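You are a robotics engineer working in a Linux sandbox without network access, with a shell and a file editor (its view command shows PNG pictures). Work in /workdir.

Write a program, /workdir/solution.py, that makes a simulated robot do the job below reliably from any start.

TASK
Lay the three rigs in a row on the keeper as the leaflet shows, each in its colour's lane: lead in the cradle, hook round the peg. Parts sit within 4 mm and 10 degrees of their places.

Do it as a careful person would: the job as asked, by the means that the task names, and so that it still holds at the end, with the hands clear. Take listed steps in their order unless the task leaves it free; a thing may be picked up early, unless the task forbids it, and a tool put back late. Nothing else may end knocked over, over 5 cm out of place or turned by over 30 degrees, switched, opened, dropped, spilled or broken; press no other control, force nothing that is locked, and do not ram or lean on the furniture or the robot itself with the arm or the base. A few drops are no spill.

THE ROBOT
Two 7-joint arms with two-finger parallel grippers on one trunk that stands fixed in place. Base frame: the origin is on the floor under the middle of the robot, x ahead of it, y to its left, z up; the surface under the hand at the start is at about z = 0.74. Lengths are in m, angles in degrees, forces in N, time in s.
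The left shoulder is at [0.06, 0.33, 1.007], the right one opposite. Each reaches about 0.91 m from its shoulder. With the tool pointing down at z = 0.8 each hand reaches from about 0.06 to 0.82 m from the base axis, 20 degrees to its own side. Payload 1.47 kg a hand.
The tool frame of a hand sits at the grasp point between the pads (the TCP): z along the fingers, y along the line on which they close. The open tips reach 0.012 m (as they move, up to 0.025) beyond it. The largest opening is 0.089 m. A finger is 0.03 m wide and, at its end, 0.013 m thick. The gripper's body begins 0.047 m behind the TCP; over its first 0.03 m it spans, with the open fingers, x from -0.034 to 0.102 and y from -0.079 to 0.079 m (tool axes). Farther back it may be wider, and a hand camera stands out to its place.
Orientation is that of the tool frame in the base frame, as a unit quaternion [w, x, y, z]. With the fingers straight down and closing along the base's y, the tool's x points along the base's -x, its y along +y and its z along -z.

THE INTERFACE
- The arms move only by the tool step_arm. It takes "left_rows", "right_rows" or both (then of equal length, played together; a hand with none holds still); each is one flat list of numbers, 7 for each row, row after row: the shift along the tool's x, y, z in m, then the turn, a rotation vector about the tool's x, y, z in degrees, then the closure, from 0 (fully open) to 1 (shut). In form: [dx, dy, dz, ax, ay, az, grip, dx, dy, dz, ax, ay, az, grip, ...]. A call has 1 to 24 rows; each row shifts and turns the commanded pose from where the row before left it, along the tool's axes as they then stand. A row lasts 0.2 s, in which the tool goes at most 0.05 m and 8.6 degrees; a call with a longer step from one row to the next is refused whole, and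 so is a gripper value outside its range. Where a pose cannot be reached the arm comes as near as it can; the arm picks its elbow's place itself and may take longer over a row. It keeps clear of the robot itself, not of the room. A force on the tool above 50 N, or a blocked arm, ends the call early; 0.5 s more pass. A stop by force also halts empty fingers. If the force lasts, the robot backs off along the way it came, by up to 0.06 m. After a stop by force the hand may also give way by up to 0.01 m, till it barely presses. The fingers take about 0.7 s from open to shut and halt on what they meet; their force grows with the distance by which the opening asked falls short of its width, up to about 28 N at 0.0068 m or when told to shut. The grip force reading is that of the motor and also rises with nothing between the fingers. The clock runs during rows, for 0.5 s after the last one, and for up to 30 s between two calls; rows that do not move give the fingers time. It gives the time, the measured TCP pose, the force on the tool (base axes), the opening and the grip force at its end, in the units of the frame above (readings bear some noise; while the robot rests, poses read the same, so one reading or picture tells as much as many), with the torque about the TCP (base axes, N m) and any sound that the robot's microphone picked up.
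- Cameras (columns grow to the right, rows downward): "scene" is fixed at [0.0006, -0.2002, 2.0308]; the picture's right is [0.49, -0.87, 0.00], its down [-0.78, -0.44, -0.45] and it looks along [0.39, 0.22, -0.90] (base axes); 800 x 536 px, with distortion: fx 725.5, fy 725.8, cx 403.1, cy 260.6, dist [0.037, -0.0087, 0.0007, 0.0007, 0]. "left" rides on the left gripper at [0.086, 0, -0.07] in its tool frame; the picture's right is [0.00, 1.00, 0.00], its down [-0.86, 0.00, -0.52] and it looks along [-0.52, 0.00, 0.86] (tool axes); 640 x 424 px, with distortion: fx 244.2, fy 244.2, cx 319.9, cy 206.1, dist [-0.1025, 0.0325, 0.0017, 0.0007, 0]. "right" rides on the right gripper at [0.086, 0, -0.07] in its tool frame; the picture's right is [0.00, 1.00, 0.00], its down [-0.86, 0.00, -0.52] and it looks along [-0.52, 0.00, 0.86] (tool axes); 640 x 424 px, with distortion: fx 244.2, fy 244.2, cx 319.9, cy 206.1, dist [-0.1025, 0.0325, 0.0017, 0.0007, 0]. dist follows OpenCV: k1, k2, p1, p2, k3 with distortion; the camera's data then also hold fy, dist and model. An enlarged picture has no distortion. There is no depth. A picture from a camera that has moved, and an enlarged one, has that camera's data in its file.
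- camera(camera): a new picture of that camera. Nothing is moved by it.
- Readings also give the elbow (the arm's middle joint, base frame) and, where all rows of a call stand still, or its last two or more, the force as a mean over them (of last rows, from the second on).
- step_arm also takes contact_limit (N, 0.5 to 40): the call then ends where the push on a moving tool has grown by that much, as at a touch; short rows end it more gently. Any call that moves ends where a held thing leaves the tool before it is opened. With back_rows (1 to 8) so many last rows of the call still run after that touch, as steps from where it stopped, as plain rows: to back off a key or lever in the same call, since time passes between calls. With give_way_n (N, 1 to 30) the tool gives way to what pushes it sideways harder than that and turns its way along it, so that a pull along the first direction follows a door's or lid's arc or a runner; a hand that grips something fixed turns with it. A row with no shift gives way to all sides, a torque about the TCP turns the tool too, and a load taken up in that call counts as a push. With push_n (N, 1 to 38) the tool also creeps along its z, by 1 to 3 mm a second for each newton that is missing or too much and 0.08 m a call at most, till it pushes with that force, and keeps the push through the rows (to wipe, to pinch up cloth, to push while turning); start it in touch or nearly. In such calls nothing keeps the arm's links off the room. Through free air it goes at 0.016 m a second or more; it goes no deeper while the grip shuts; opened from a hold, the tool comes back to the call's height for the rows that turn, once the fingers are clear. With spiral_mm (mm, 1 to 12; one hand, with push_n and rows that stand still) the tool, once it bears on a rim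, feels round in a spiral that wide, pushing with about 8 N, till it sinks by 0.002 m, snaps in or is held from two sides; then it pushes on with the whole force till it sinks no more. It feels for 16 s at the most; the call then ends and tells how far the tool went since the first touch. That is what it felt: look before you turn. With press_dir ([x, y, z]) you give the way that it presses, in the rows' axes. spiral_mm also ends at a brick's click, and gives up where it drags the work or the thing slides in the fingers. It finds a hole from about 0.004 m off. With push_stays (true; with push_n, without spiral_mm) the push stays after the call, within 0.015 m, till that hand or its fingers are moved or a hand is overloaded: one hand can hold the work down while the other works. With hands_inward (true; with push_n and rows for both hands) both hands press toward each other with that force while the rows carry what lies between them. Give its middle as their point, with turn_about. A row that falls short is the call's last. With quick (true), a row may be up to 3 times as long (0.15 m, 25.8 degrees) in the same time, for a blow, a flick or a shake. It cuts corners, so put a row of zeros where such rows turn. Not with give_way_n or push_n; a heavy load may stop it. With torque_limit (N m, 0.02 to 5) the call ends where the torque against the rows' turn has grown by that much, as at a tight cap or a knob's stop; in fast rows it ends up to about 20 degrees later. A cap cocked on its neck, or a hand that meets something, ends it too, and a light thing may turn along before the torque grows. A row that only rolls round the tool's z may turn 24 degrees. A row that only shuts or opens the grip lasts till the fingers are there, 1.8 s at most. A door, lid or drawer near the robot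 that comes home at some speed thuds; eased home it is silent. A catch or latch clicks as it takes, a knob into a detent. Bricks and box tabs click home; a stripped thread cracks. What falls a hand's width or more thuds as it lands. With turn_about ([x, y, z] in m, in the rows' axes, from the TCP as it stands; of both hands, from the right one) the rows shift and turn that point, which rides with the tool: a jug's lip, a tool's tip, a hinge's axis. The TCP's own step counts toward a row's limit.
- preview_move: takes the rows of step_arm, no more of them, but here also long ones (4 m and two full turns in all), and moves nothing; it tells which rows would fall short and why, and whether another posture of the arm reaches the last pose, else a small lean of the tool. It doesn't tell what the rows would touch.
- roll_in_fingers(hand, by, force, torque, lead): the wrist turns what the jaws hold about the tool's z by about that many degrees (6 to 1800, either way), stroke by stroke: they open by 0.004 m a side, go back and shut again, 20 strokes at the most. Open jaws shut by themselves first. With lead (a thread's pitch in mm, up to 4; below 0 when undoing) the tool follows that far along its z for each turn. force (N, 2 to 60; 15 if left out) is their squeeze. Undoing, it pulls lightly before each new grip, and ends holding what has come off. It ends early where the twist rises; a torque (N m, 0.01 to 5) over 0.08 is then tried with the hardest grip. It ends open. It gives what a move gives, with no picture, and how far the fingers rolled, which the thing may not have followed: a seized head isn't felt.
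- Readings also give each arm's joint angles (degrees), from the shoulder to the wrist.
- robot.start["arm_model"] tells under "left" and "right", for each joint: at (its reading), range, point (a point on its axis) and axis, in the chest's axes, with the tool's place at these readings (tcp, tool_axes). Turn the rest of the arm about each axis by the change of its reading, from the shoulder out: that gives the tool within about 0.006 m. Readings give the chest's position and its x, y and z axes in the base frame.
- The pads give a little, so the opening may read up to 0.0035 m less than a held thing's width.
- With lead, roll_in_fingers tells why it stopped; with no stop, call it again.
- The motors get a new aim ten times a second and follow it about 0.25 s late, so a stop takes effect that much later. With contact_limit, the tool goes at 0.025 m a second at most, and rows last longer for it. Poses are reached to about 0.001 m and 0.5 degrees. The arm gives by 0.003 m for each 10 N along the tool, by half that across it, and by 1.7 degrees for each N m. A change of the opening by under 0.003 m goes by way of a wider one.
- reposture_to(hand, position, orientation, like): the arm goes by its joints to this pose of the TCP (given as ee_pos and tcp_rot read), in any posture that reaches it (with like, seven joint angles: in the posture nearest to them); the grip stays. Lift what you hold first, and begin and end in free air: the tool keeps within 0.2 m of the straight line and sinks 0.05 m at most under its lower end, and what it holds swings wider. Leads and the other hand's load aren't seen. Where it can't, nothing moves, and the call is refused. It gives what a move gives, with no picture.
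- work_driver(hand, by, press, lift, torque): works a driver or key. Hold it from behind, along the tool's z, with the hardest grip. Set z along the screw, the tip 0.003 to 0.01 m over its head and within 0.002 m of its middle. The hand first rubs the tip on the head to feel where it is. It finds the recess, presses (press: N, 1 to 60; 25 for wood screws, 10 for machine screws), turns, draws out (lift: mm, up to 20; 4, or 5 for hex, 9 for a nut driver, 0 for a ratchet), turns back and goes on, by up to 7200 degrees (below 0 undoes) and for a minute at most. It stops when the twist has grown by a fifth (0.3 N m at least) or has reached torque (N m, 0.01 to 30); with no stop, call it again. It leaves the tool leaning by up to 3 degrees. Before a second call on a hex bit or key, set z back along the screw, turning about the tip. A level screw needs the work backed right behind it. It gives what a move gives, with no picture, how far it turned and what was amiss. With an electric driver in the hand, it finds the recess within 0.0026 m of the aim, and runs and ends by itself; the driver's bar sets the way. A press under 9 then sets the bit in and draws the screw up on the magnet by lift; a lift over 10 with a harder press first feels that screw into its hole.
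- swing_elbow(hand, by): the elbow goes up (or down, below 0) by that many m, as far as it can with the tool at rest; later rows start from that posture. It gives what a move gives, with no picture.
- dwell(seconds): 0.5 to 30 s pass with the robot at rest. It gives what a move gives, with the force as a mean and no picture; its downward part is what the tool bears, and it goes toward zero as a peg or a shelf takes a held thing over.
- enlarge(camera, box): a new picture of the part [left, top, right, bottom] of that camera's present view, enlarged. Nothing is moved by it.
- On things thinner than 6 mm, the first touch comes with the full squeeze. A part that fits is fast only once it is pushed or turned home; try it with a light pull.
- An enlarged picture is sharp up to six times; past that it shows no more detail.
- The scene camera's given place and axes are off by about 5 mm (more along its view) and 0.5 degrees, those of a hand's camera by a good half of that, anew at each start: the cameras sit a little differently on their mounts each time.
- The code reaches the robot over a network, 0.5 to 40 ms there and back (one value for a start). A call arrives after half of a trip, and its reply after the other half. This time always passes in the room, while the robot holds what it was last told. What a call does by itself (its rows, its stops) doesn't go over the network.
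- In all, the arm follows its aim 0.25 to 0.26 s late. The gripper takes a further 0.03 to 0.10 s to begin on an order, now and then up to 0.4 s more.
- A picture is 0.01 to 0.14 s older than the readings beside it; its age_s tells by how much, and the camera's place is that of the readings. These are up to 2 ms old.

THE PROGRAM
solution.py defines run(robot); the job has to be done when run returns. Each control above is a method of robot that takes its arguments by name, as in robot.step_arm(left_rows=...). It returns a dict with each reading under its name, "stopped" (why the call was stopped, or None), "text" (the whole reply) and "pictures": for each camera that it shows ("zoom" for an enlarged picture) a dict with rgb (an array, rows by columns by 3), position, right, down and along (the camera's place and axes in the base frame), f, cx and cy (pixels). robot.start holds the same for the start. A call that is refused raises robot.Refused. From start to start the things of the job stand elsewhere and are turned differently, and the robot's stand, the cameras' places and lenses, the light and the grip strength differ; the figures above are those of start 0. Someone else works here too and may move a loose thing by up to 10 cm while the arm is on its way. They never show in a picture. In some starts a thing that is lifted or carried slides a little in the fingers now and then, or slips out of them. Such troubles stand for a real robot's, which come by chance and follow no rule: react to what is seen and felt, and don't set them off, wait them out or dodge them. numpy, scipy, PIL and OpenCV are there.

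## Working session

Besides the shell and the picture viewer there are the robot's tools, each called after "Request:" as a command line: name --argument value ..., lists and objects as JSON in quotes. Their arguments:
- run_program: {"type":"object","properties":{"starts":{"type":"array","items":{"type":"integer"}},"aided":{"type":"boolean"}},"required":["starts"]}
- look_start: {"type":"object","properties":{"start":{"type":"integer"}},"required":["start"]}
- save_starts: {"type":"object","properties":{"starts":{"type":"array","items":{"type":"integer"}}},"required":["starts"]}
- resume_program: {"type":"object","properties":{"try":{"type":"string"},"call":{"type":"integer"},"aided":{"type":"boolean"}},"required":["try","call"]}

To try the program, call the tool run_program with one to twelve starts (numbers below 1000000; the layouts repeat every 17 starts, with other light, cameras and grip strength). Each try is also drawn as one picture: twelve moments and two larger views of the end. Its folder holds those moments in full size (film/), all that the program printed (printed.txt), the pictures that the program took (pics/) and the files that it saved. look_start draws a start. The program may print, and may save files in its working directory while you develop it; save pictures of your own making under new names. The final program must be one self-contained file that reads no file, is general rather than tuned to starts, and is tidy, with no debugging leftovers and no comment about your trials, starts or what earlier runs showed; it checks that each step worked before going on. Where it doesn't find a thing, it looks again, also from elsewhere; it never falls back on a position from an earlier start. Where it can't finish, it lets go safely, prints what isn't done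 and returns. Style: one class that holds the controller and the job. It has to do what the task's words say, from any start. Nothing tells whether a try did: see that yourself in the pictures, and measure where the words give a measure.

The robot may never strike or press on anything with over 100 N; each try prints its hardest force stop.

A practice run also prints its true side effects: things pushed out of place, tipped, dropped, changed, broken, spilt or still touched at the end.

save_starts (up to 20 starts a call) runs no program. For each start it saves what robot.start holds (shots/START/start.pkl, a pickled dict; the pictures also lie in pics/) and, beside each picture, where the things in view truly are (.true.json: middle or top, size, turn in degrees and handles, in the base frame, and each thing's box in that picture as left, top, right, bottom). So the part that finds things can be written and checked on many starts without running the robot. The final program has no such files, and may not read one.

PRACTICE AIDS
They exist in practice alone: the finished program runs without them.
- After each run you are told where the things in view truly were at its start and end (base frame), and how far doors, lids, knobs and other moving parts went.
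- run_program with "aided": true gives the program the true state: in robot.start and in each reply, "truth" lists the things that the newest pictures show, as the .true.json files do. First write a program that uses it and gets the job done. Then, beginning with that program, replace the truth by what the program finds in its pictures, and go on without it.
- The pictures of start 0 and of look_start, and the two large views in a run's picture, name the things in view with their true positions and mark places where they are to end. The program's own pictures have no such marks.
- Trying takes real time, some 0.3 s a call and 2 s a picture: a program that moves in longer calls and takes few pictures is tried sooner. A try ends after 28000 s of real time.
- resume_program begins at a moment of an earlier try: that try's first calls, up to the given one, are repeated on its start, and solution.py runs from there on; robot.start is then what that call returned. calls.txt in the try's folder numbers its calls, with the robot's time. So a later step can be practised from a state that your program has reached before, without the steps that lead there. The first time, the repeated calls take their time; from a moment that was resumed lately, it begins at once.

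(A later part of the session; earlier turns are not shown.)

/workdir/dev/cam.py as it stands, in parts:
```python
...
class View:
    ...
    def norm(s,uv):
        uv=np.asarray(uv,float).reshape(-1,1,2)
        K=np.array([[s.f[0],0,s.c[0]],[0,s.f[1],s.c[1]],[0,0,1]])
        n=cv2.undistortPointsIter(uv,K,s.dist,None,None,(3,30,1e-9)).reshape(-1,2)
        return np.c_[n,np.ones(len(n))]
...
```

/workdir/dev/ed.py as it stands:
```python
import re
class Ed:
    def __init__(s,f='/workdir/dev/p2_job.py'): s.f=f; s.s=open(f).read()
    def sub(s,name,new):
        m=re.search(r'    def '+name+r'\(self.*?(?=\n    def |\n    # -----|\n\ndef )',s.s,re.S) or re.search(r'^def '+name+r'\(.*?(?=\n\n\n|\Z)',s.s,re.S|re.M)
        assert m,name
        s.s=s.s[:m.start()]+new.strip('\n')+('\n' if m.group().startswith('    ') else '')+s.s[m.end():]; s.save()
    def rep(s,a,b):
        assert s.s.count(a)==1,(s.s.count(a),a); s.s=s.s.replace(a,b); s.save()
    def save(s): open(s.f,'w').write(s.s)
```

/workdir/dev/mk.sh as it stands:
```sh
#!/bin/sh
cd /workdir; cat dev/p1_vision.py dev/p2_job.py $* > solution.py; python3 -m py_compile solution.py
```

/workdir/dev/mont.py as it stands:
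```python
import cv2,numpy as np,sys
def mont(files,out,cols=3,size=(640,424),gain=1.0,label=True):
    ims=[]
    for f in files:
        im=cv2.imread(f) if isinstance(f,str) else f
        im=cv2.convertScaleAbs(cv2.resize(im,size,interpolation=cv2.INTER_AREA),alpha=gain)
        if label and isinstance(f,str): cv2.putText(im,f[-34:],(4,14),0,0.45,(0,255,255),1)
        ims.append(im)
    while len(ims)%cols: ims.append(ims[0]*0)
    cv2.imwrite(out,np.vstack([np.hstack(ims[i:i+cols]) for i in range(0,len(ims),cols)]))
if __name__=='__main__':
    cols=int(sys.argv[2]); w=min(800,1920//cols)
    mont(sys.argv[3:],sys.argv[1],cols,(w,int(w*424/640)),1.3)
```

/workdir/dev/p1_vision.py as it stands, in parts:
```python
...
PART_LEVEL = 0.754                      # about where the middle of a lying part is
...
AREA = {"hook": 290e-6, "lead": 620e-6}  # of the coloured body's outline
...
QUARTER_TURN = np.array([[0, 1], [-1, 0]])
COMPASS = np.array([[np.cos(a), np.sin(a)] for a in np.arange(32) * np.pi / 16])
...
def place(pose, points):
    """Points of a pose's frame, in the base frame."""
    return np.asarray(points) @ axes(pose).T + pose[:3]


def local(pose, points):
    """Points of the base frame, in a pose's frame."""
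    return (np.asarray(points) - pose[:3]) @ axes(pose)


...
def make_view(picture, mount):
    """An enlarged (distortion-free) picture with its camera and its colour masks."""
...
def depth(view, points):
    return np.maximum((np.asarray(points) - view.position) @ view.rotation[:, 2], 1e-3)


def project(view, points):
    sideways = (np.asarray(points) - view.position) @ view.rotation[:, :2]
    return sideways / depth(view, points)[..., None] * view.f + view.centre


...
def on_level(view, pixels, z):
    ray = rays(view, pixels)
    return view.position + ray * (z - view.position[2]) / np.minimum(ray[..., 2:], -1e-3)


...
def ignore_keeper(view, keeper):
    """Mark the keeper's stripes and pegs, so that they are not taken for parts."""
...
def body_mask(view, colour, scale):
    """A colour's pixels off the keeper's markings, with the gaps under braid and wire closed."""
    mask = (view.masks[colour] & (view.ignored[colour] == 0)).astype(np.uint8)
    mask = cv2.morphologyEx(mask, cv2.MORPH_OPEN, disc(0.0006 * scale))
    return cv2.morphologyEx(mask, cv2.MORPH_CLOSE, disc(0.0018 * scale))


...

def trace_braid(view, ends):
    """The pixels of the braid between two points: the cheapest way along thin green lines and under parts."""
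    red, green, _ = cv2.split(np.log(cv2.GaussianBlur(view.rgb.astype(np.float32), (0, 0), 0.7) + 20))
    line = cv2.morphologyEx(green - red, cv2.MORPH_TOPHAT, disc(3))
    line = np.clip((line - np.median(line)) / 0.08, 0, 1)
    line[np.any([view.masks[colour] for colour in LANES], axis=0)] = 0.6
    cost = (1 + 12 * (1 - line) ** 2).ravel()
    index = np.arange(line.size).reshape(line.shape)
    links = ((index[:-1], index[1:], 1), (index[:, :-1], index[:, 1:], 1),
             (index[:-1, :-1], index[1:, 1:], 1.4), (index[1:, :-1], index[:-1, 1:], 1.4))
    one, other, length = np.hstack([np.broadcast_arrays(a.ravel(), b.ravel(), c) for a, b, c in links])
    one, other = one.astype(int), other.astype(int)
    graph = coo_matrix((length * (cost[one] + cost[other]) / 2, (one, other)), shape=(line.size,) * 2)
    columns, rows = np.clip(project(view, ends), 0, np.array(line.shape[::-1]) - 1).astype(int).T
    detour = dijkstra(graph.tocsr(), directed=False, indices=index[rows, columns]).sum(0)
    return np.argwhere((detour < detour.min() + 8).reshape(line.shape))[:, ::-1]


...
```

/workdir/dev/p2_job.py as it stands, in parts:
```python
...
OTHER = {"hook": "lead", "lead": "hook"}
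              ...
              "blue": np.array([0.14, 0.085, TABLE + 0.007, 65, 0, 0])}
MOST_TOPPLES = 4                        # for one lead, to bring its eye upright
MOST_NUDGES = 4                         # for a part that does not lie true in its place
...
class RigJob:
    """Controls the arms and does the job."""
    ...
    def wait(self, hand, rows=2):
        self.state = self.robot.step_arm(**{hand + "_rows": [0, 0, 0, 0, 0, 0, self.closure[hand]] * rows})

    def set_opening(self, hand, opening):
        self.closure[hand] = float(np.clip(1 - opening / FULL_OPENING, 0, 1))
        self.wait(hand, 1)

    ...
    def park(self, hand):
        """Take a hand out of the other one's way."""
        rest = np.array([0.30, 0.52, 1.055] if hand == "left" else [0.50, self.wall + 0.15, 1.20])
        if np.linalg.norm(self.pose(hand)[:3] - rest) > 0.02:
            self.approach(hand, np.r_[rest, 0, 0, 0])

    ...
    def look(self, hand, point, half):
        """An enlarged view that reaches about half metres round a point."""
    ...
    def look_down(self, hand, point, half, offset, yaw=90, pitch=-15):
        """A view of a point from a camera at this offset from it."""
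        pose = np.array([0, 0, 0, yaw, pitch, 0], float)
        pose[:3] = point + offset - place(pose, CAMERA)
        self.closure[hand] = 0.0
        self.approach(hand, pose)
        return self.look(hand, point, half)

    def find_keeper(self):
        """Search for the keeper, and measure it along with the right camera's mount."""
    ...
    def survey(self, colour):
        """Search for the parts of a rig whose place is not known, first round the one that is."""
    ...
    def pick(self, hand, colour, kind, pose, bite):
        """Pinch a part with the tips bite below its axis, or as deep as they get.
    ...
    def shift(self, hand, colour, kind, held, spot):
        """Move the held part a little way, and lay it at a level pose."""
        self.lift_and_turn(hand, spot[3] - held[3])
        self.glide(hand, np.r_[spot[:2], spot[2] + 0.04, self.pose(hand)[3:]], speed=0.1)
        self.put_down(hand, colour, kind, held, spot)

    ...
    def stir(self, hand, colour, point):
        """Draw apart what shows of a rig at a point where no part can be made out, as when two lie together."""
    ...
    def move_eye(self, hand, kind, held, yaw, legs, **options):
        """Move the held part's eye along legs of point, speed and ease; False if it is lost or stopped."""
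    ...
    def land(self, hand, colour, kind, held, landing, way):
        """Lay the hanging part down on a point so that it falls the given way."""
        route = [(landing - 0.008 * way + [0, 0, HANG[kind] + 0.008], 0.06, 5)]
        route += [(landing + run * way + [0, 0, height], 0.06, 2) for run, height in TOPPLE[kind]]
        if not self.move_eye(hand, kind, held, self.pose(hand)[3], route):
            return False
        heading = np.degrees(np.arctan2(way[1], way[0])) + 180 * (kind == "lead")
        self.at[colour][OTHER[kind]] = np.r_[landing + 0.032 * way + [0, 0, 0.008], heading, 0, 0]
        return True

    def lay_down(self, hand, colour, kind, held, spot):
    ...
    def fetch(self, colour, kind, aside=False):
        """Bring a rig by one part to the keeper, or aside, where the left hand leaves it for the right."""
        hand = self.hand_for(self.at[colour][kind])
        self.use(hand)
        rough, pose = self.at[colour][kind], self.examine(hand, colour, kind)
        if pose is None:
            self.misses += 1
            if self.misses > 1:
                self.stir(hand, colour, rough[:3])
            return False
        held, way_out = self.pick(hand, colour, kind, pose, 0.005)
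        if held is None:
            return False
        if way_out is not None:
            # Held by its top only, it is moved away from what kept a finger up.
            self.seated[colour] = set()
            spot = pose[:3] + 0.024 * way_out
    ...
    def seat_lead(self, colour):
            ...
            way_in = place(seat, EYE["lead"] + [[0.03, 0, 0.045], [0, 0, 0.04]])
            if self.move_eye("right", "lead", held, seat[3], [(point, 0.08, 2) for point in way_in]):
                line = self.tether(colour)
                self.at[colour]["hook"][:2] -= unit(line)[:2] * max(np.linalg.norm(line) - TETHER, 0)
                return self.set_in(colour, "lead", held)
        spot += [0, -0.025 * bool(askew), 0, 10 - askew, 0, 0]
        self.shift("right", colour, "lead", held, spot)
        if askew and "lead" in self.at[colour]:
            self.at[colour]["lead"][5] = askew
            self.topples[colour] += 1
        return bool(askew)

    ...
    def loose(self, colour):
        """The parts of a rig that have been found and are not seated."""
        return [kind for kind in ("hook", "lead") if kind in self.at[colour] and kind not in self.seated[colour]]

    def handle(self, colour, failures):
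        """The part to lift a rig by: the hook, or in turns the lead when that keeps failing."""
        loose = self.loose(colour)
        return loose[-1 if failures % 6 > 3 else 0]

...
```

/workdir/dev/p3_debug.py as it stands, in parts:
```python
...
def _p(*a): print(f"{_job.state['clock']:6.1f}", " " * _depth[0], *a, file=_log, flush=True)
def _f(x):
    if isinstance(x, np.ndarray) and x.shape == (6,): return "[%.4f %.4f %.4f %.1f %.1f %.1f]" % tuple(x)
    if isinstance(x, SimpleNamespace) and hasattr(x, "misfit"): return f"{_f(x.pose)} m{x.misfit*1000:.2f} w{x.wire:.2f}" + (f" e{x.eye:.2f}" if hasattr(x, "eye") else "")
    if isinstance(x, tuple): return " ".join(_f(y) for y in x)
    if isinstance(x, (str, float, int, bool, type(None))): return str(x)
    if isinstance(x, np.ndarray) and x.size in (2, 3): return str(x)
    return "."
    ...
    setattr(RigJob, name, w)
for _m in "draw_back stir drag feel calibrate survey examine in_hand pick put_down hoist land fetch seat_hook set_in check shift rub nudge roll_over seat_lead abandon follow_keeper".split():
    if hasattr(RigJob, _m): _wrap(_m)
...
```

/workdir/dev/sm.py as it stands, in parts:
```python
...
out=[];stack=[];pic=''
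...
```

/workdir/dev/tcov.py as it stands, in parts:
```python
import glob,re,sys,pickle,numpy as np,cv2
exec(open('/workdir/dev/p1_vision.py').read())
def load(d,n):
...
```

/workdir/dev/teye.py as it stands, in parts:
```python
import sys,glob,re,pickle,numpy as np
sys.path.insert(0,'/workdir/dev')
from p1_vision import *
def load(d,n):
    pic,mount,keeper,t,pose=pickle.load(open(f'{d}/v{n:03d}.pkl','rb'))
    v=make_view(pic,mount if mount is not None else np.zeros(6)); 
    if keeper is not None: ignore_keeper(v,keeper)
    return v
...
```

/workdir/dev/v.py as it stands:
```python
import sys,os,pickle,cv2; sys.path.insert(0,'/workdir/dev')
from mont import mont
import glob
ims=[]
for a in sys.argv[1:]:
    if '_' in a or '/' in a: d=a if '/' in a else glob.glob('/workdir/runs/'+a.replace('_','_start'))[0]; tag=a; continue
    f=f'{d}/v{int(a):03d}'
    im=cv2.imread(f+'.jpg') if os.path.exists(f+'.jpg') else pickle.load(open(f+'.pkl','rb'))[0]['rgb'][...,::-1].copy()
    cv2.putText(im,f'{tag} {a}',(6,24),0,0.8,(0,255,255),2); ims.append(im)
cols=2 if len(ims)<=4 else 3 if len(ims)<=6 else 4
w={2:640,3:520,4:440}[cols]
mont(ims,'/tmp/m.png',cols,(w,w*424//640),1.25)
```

View /tmp/m.png

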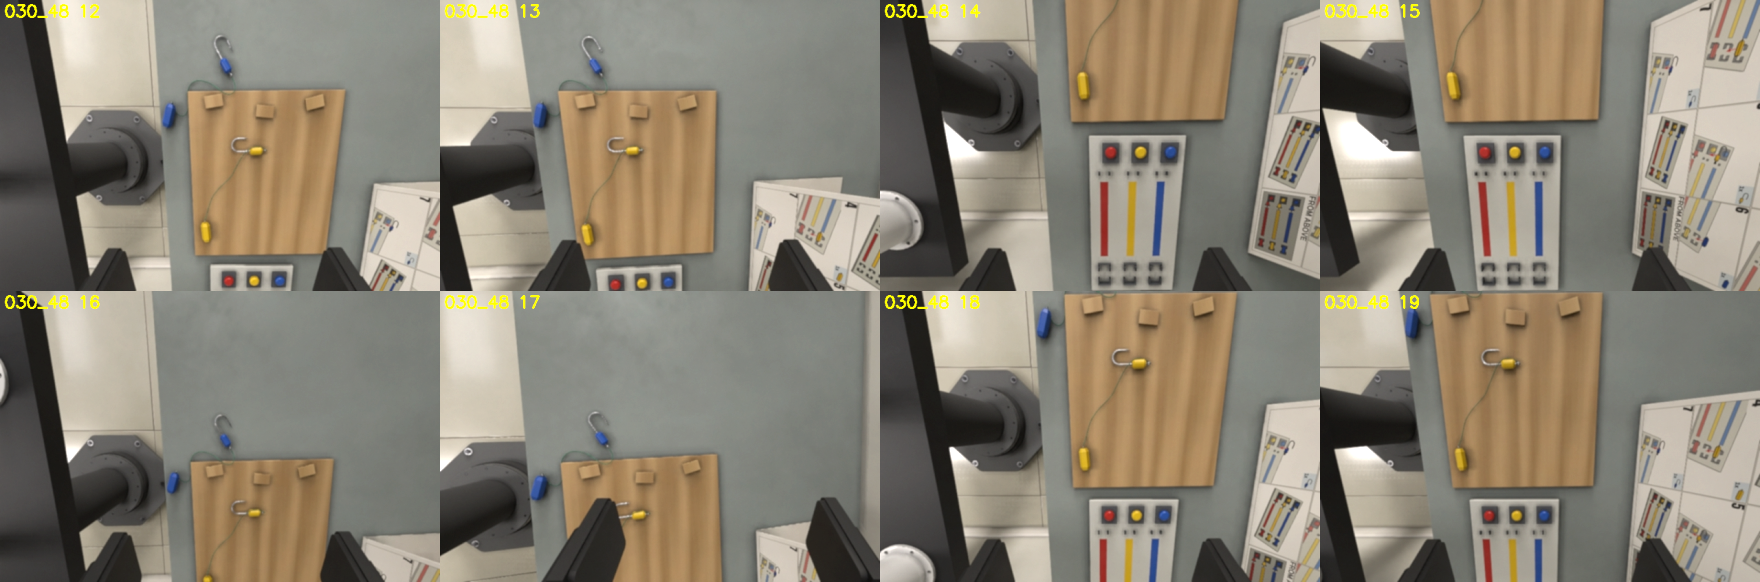

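```bash
cd /workdir; ls runs/030_start48/film | head -20; python3 - <<'E'
import cv2,glob
f=sorted(glob.glob('/workdir/runs/030_start48/film/*'))
a=cv2.imread(f[-1]); b=cv2.imread(f[-2]); print(a.shape,b.shape)
import numpy as np
s=cv2.imread('/workdir/shots/14/pics/000_scene.png')
h=600
cv2.imwrite('/tmp/m.png',np.hstack([cv2.resize(x,(int(x.shape[1]*h/x.shape[0]),h)) for x in (a,s)]))
E
```

```text
00_0s.png
01_51s.png
02_92s.png
03_146s.png
04_229s.png
05_357s.png
06_490s.png
07_673s.png
08_831s.png
09_1022s.png
10_1195s.png
11_1463s.png
(400, 640, 3) (400, 640, 3)
```

View /tmp/m.png

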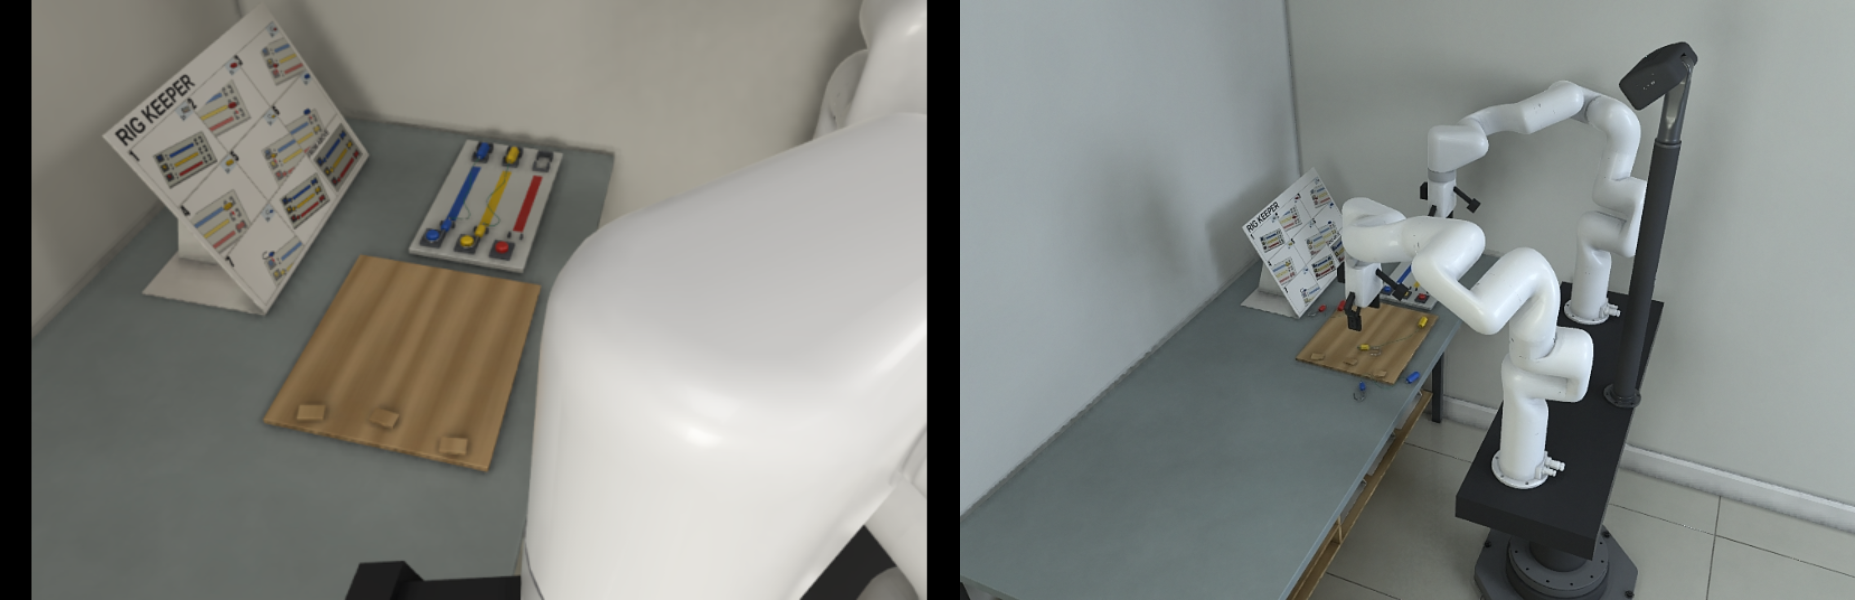

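```bash
cd /workdir; cat > dev/top.py <<'E'
# top.py run n : rectify a view on the table plane, keeper frame grid
import sys,pickle,numpy as np,cv2
sys.path.insert(0,'/workdir/dev')
from p1_vision import *
ims=[]
for a in sys.argv[1:]:
    r,n=a.split(':'); pic,mount,keeper,t,pose=pickle.load(open(f'/workdir/runs/{r.replace("_","_start")}/v{int(n):03d}.pkl','rb'))
    v=make_view(pic,mount if mount is not None else np.zeros(6))
    xs=np.arange(-0.25,0.35,0.001); ys=np.arange(0.3,-0.3,-0.001)
    g=np.stack([*np.meshgrid(xs,ys),np.full((len(ys),len(xs)),-0.012)],-1)
    p=project(v,place(keeper,g)).astype(np.float32)
    im=cv2.remap(v.rgb[...,::-1],p[...,0],p[...,1],cv2.INTER_LINEAR).copy()
    for y in np.arange(-0.25,0.3,0.05): cv2.line(im,(0,int((0.3-y)*1000)),(25,int((0.3-y)*1000)),(0,255,255)); cv2.putText(im,'%.2f'%y,(28,int((0.3-y)*1000)+4),0,0.4,(0,255,255))
    for x in np.arange(-0.2,0.35,0.05): cv2.line(im,(int((x+.25)*1000),0),(int((x+.25)*1000),15),(0,255,255)); cv2.putText(im,'%.2f'%x,(int((x+.25)*1000)-14,28),0,0.4,(0,255,255))
    cv2.putText(im,a+' cam %.2f %.2f'%tuple(local(keeper,v.position)[:2]),(100,590),0,0.6,(0,255,255),2); ims.append(im)
while len(ims)%3: ims.append(np.zeros_like(ims[0]))
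cv2.imwrite('/tmp/m.png',np.vstack([np.hstack(ims[i:i+3]) for i in range(0,len(ims),3)]))
E
grep -h -A1 follow_keeper runs/030_start48/log.txt runs/030_start44/log.txt runs/030_start45/log.txt runs/030_start46/log.txt| grep " keeper" | head -30 | cut -c1-60
```

```text
 335.2    keeper 63 [0.5515 -0.3292 0.7516 -0.1 0.0 0.0] [-1
 505.3    keeper 85 [0.5518 -0.3290 0.7516 -0.1 0.0 0.0] [-1
 595.8    keeper 94 [0.5521 -0.3290 0.7516 -0.1 0.0 0.0] [-1
 785.1    keeper 118 [0.5517 -0.3289 0.7516 -0.1 0.0 0.0] [-
 931.2    keeper 139 [0.5526 -0.3297 0.7516 -0.2 0.0 0.0] [-
 936.9    keeper 142 [0.5527 -0.3299 0.7516 -0.2 0.0 0.0] [-
 943.0    keeper 145 [0.5526 -0.3293 0.7516 -0.2 0.0 0.0] [-
 956.2    keeper 148 [0.5519 -0.3248 0.7516 -0.3 0.0 0.0] [-
 966.9    keeper 151 [0.5520 -0.3258 0.7516 -0.1 0.0 0.0] [-
 976.6    keeper 154 [0.5521 -0.3281 0.7516 -0.1 0.0 0.0] [-
 987.7    keeper 157 [0.5524 -0.3295 0.7516 -0.2 0.0 0.0] [-
1158.2    keeper 208 [0.5528 -0.3297 0.7516 -0.2 0.0 0.0] [-
1163.8    keeper 211 [0.5526 -0.3297 0.7516 -0.1 0.0 0.0] [-
1169.6    keeper 214 [0.5526 -0.3291 0.7516 -0.2 0.0 0.0] [-
1180.9    keeper 217 [0.5519 -0.3269 0.7516 -0.2 0.0 0.0] [-
1188.0    keeper 220 [0.5522 -0.3275 0.7516 -0.1 0.0 0.0] [-
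1195.1    keeper 223 [0.5523 -0.3278 0.7516 -0.2 0.0 0.0] [-
1380.4    keeper 274 [0.5526 -0.3299 0.7516 -0.2 0.0 0.0] [-
1386.3    keeper 277 [0.5527 -0.3293 0.7516 -0.2 0.0 0.0] [-
1392.3    keeper 280 [0.5525 -0.3291 0.7516 -0.3 0.0 0.0] [-
1405.7    keeper 283 [0.5521 -0.3282 0.7516 -0.1 0.0 0.0] [-
1413.1    keeper 286 [0.5521 -0.3261 0.7516 -0.2 0.0 0.0] [-
1421.8    keeper 289 [0.5521 -0.3280 0.7516 -0.2 0.0 0.0] [-
 151.1    keeper 20 [0.5028 -0.2811 0.7517 0.3 0.0 0.0] [-0.
 355.0    keeper 43 [0.5033 -0.2814 0.7517 0.2 0.0 0.0] [-0.
 502.9    keeper 58 [0.5032 -0.2810 0.7517 0.3 0.0 0.0] [-0.
 971.4    keeper 106 [0.5043 -0.2808 0.7517 0.3 0.0 0.0] [-0
1066.0    keeper 115 [0.5028 -0.2813 0.7517 0.4 0.0 0.0] [-0
  77.1    keeper 12 [0.3537 -0.3301 0.7517 -0.1 0.0 0.0] [ 0
 712.6    keeper 86 [0.3546 -0.3299 0.7517 -0.3 0.0 0.0] [ 0
```

```bash
cd /workdir; python3 dev/top.py 030_48:63 030_48:5 030_48:6 030_44:20 030_44:5 030_45:5
```

```text
(no output)
```

View /tmp/m.png

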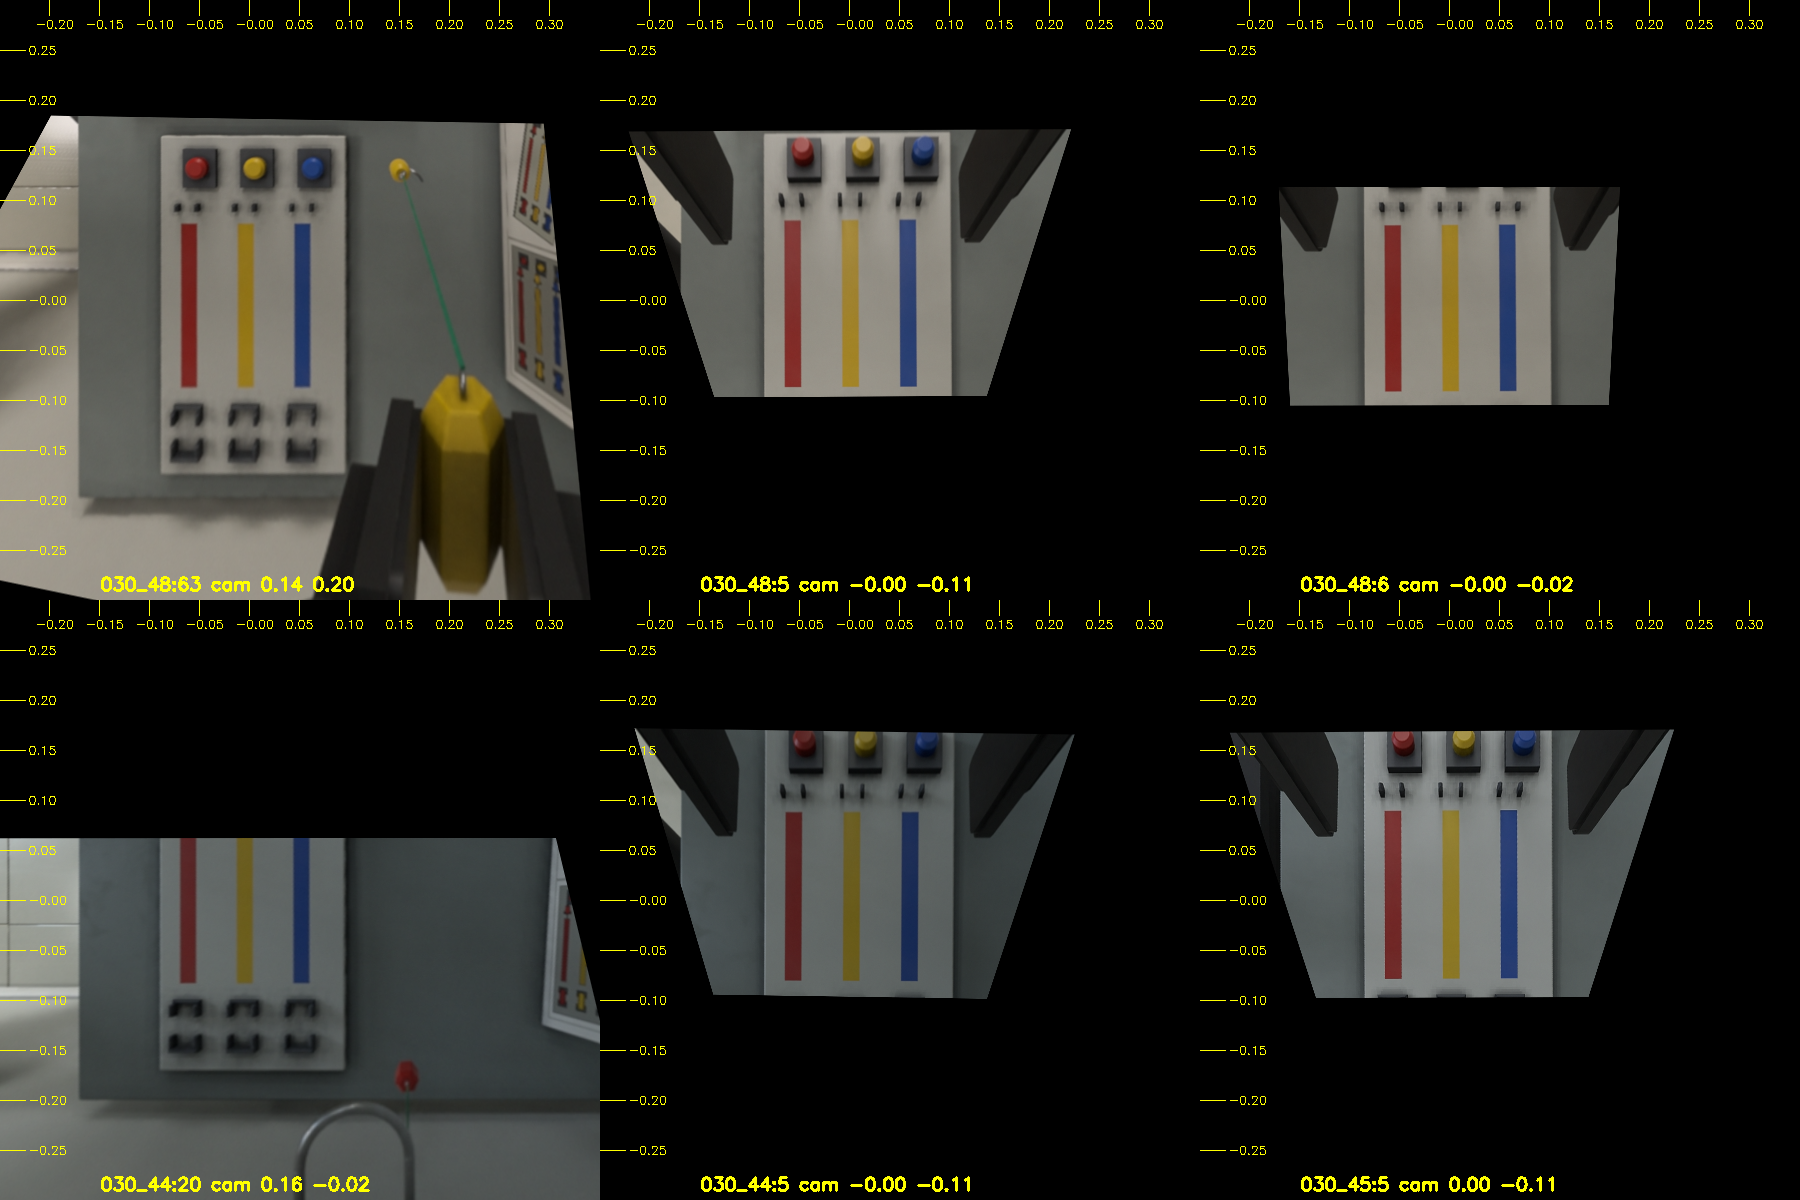

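```bash
cd /workdir; python3 dev/v.py 030_47 29 31 36 42 48 50 53 58 64 70 76 79 89 98 118 119
```

```text
(no output)
```

View /tmp/m.png

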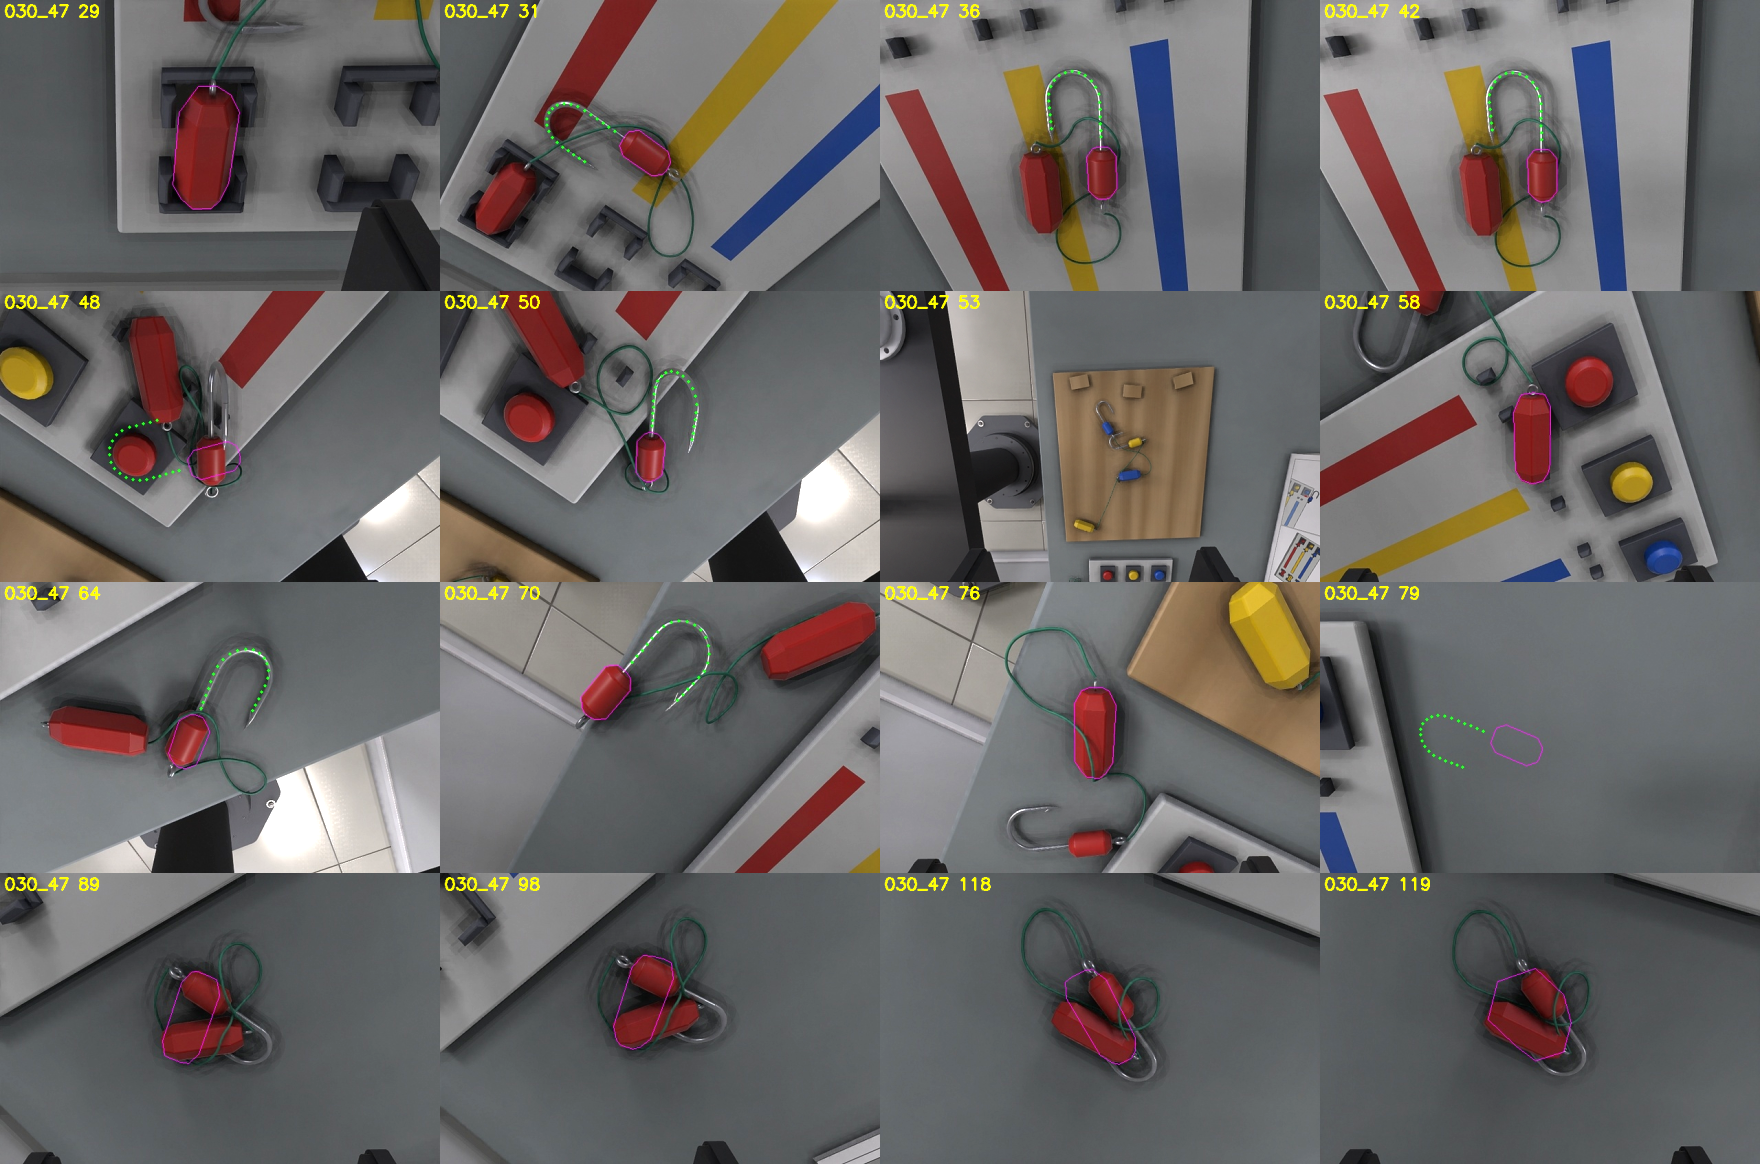

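```bash
cd /workdir; for d in runs/01[89]_* runs/02[0-7]_* runs/030_*; do n=$(grep -c "held thing left" $d/log.txt); e=$(tail -1 $d/log.txt | awk '{print $1}'); echo -n "${d#runs/}:$n/$e  "; done | sed 's/_start/_/g'; echo; grep -h "held thing left" runs/01[89]_*/log.txt runs/02[0-7]_*/log.txt | awk '{print $2,$3,$9,$10,$11}' | tr '\n' ';'
```

```text
018_1:/  019_0:0/  019_1:0/757.8  019_2:6/  019_3:0/  020_13:0/963.2  020_15:1/972.2  020_2:0/958.2  021_11:1/  021_12:0/1039.9  021_13:0/  021_3:3/  022_10:0/1364.5  022_6:0/1056.9  022_8:0/  022_9:1/809.8  023_14:0/734.3  023_17:2/1135.0  023_20:0/1324.0  023_25:1/  024_25:0/  025_18:0/1550.5  025_21:0/1189.2  025_22:0/1237.1  026_19:0/855.6  026_24:1/863.7  026_28:0/759.4  026_33:0/630.7  027_26:0/803.6  027_27:0/1071.8  027_29:0/1008.6  027_30:0/765.8  027_32:7/  027_34:0/785.5  027_35:0/1230.7  027_37:0/  027_38:0/1069.7  027_39:0/795.2  027_40:0/846.6  027_42:0/970.4  030_43:5/1187.5  030_44:0/1235.9  030_45:1/1347.4  030_46:0/1550.1  030_47:2/  030_48:1/1456.9  
follow right [0.4113 -0.3478 0.8424;follow right [0.4867 -0.4880 0.7657;follow right [0.4766 -0.4876 0.7650;follow right [0.4847 -0.5031 0.7864;follow right [0.4932 -0.4811 0.7608;follow right [0.5251 -0.5159 0.7608;follow right [0.3546 0.1325 1.0077;travel right [0.5410 -0.2532 0.7871;follow left [0.6678 0.0936 0.7581;follow left [0.6684 0.0939 0.7601;follow right [0.5989 -0.3850 0.7832;follow right [0.6527 -0.4223 0.7649;follow right [0.6142 -0.2950 0.8764;follow right [0.6547 -0.3631 0.7848;follow right [0.6023 -0.3180 1.0522;follow right [0.5017 -0.3678 0.8048;follow right [0.6008 -0.3570 0.7845;follow right [0.5885 -0.3886 0.7840;follow right [0.3347 0.1071 0.8752;follow right [0.6016 -0.3419 0.7844;follow right [0.4521 -0.3690 0.8020;follow right [0.4991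 -0.2035 0.7945;reposture right [0.4714 -0.3387 0.9224;grep: runs/018_start1/log.txt: No such file or directory
tail: cannot open 'runs/018_start1/log.txt' for reading: No such file or directory
```

```bash
cd /workdir; python3 - <<'E'
import sys; sys.path.insert(0,'dev')
from ed import Ed
e=Ed('dev/p1_vision.py')
e.rep('''def trace_braid(view, ends):''','''def loose_end(view, colour, near):
    """A pose for the fingers round the slimmest end that sticks out of a heap of a colour, or None."""
    pixels = np.argwhere(body_mask(view, colour, view.f / depth(view, near)))[:, ::-1]
    points = on_level(view, pixels, near[2])[:, :2] - near[:2]
    points = points[np.linalg.norm(points, axis=1) < 0.04]
    if len(points) < AREA["hook"] / 2 * (view.f / depth(view, near)) ** 2:
        return None
    along, across = points @ COMPASS.T, points @ (COMPASS @ QUARTER_TURN).T
    across = np.ma.masked_where(along < along.max(0) - 0.014, across)
    best = (across.max(0) - across.min(0)).argmin()
    yaw = np.r_[near, best * 360 / len(COMPASS), 0, 0]
    return np.r_[place(yaw, [along[:, best].max() + 0.002, across[:, best].mean(), 0]), yaw[3:]]


def trace_braid(view, ends):''')
e=Ed('dev/p2_job.py')
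e.sub('stir','''    def tease(self, hand, colour, point):
        """Take a heap apart in which no part can be made out, by an end that sticks out."""
        end = loose_end(self.look(hand, point, 0.065), colour, point)
        if end is not None:
            held, _ = self.pick(hand, colour, "lead", end, 0.008)
            if held is not None:
                self.shift(hand, colour, "lead", held, end + [0, 0.07, 0, 0, 0, 0])
            self.at[colour] = {kind: self.at[colour][kind] for kind in self.seated[colour]}
''')
e.rep('''        if pose is None:
            self.misses += 1
            if self.misses > 1:
                self.stir(hand, colour, rough[:3])''','''        if pose is None or self.misses > 2:
            self.misses += 1
            if self.misses > 1:
                self.tease(hand, colour, rough[:3])''')
e.rep('''            self.at[colour]["lead"][5] = askew
            self.topples[colour] += 1
''','''            self.at[colour]["lead"][5] = askew
''')
e.rep('''        self.at[colour][OTHER[kind]] = np.r_[landing + 0.032 * way + [0, 0, 0.008], heading, 0, 0]
''','''        self.at[colour][OTHER[kind]] = np.r_[landing + 0.032 * way + [0, 0, 0.008], heading, 0, 0]
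        self.topples[colour] += kind == "hook"
''')
e.rep('MOST_TOPPLES = 4 ','MOST_TOPPLES = 7 ')
E
sed -i 's/draw_back stir drag/draw_back tease drag/' dev/p3_debug.py; sed -i 's/stir/tease/g' dev/sm.py
cat > dev/tle.py <<'E'
import sys,re,pickle,numpy as np,cv2,glob
sys.path.insert(0,'/workdir/dev')
from p1_vision import *
from mont import mont
ims=[]
for d in glob.glob('/workdir/runs/0[23]*'):
    L=open(d+'/log.txt').read().split('\n') if glob.glob(d+'/log.txt') else []
    n=0
    for l in L:
        m=re.search(r'fit \[([\d, ]+)\]',l)
        if m: n=int(m[1].split(',')[-1])
        m=re.search(r' stir \w+ (\w+) \[([^\]]+)\]',l)
        if m:
            pic,mount,keeper,t,pose=pickle.load(open(f'{d}/v{n:03d}.pkl','rb')); v=make_view(pic,mount); ignore_keeper(v,keeper)
            p=np.array(m[2].split(),float); e=loose_end(v,m[1],p); im=v.rgb[...,::-1].copy()
            if e is not None:
                for s in (1,-1):
                    q=project(v,place(e,[[x,s*y,0] for x,y in ((-.015,.0135),(.015,.0135),(.015,.0265),(-.015,.0265))])); cv2.polylines(im,[q.round().astype(np.int32)],True,(0,255,255),2)
            cv2.putText(im,f'{d[14:]} {n} z{p[2]:.3f}',(6,24),0,0.8,(0,255,255),2); ims.append(im)
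print(len(ims)); mont(ims[:20],'/tmp/m.png',5,(360,238),1.25)
E
python3 dev/tle.py
```

```text
16
```

View /tmp/m.png

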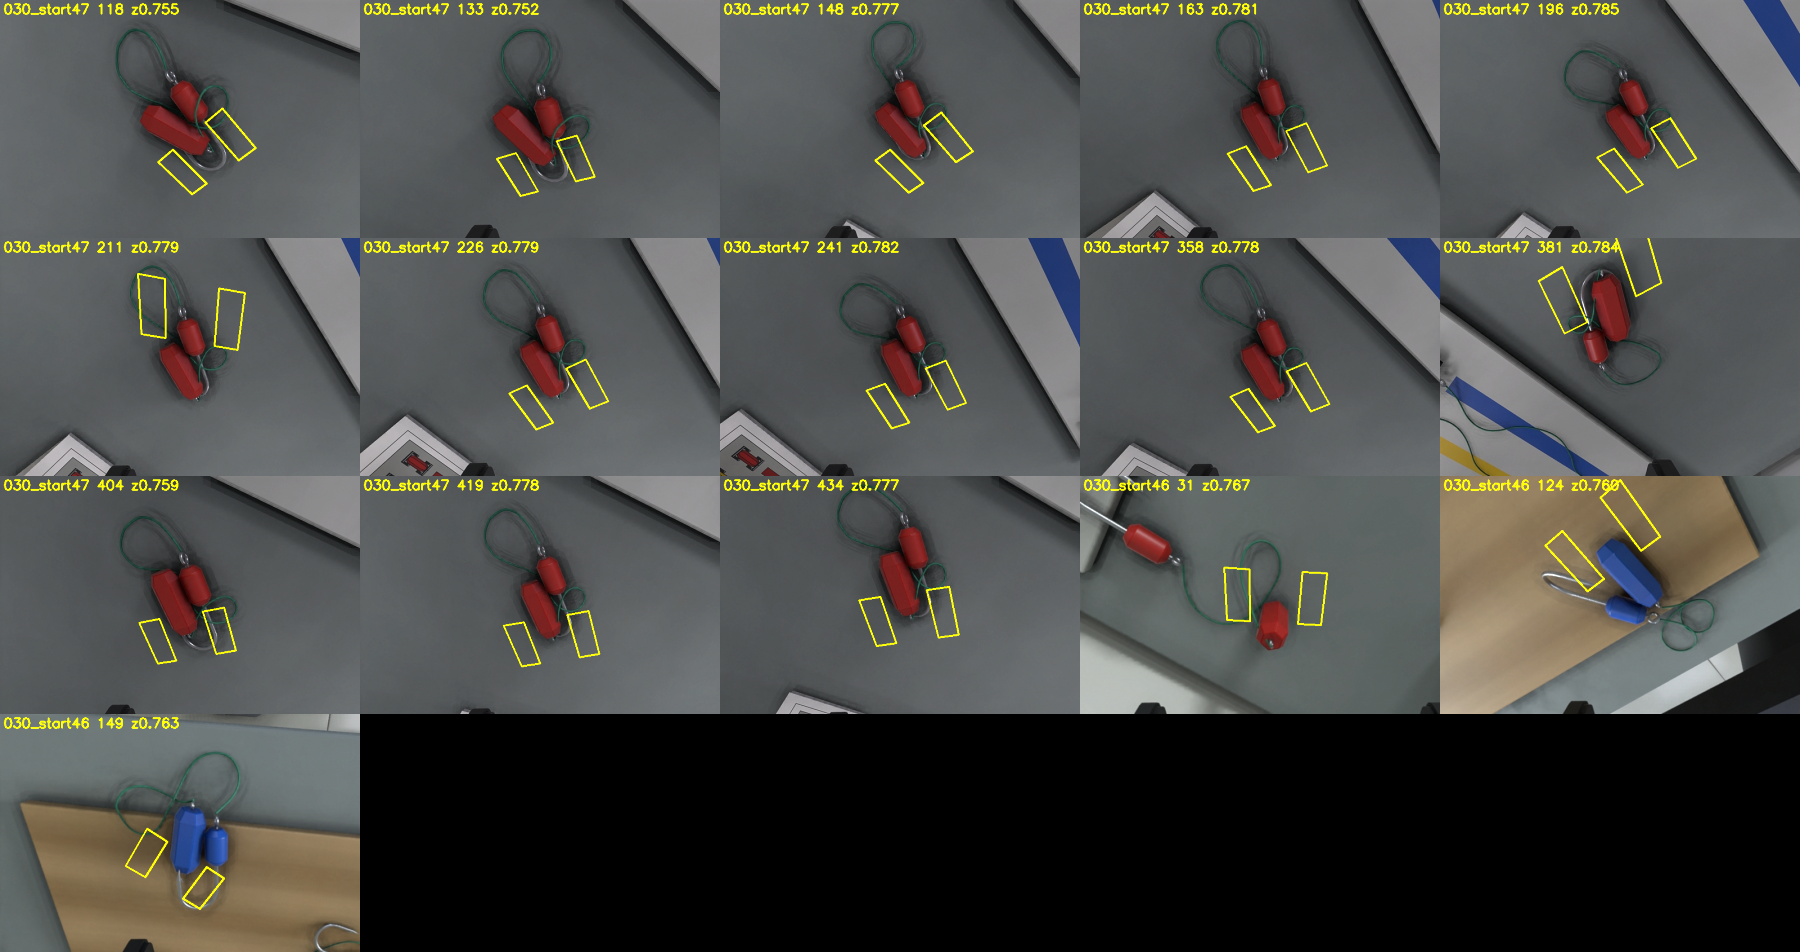

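```bash
cd /workdir; python3 - <<'E'
import sys; sys.path.insert(0,'dev')
from ed import Ed
e=Ed('dev/p2_job.py')
e.sub('tease','''    def tease(self, hand, colour, point):
        """Take a heap apart in which no part can be made out, by an end that sticks out.

        That end is laid down at a tilt, so a lead that stands upright falls over.
        """
        point = np.r_[point[:2], PART_LEVEL]
        end = loose_end(self.look_down(hand, point, 0.065, (0, 0, 0.2)), colour, point)
        if end is not None:
            held, _ = self.pick(hand, colour, "lead", end, 0.011)
            if held is not None:
                self.shift(hand, colour, "lead", held + [0, 0, 0, 0, 0, 30], end + [0, 0.07, 0, 0, 0, 0])
            self.at[colour] = {kind: self.at[colour][kind] for kind in self.seated[colour]}
''')
e.rep('self.tease(hand, colour, rough[:3])','self.tease(hand, colour, rough)')
E
cat > dev/p8_heap.py <<'E'
CAP = 1100
_cycles = [0]; _land = RigJob.land
def _land2(self, hand, colour, kind, held, landing, way):
    if kind != "hook": return _land(self, hand, colour, kind, held, landing, way)
    _cycles[0] += 1
    if _cycles[0] % 2:      # sink straight down, which heaps the rig
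        self.move_eye(hand, kind, held, self.pose(hand)[3], [(landing + [0, 0, 0.05], 0.06, 5)])
    self.set_opening(hand, 0.03); self.wait(hand); self.set_opening(hand, 0)
    _p("follow", hand, "the held thing (DROP)", _f(self.pose(hand)), "off [0 0 0] F [0, 0, 0] w 0 J3 0 cr 0"); return False
RigJob.land = _land2
def TEST(job):
    job.park("left"); job.find_keeper(); failures = 0
    while True:
        n = _cycles[0]
        if len(job.at["red"]) < 2: job.survey("red")
        if job.loose("red"): job.fetch("red", job.handle("red", failures), aside=True)
        failures = 0 if _cycles[0] > n else failures + 1
E
dev/mk.sh dev/p3_debug.py dev/p8_heap.py
```

```text
(no output)
```

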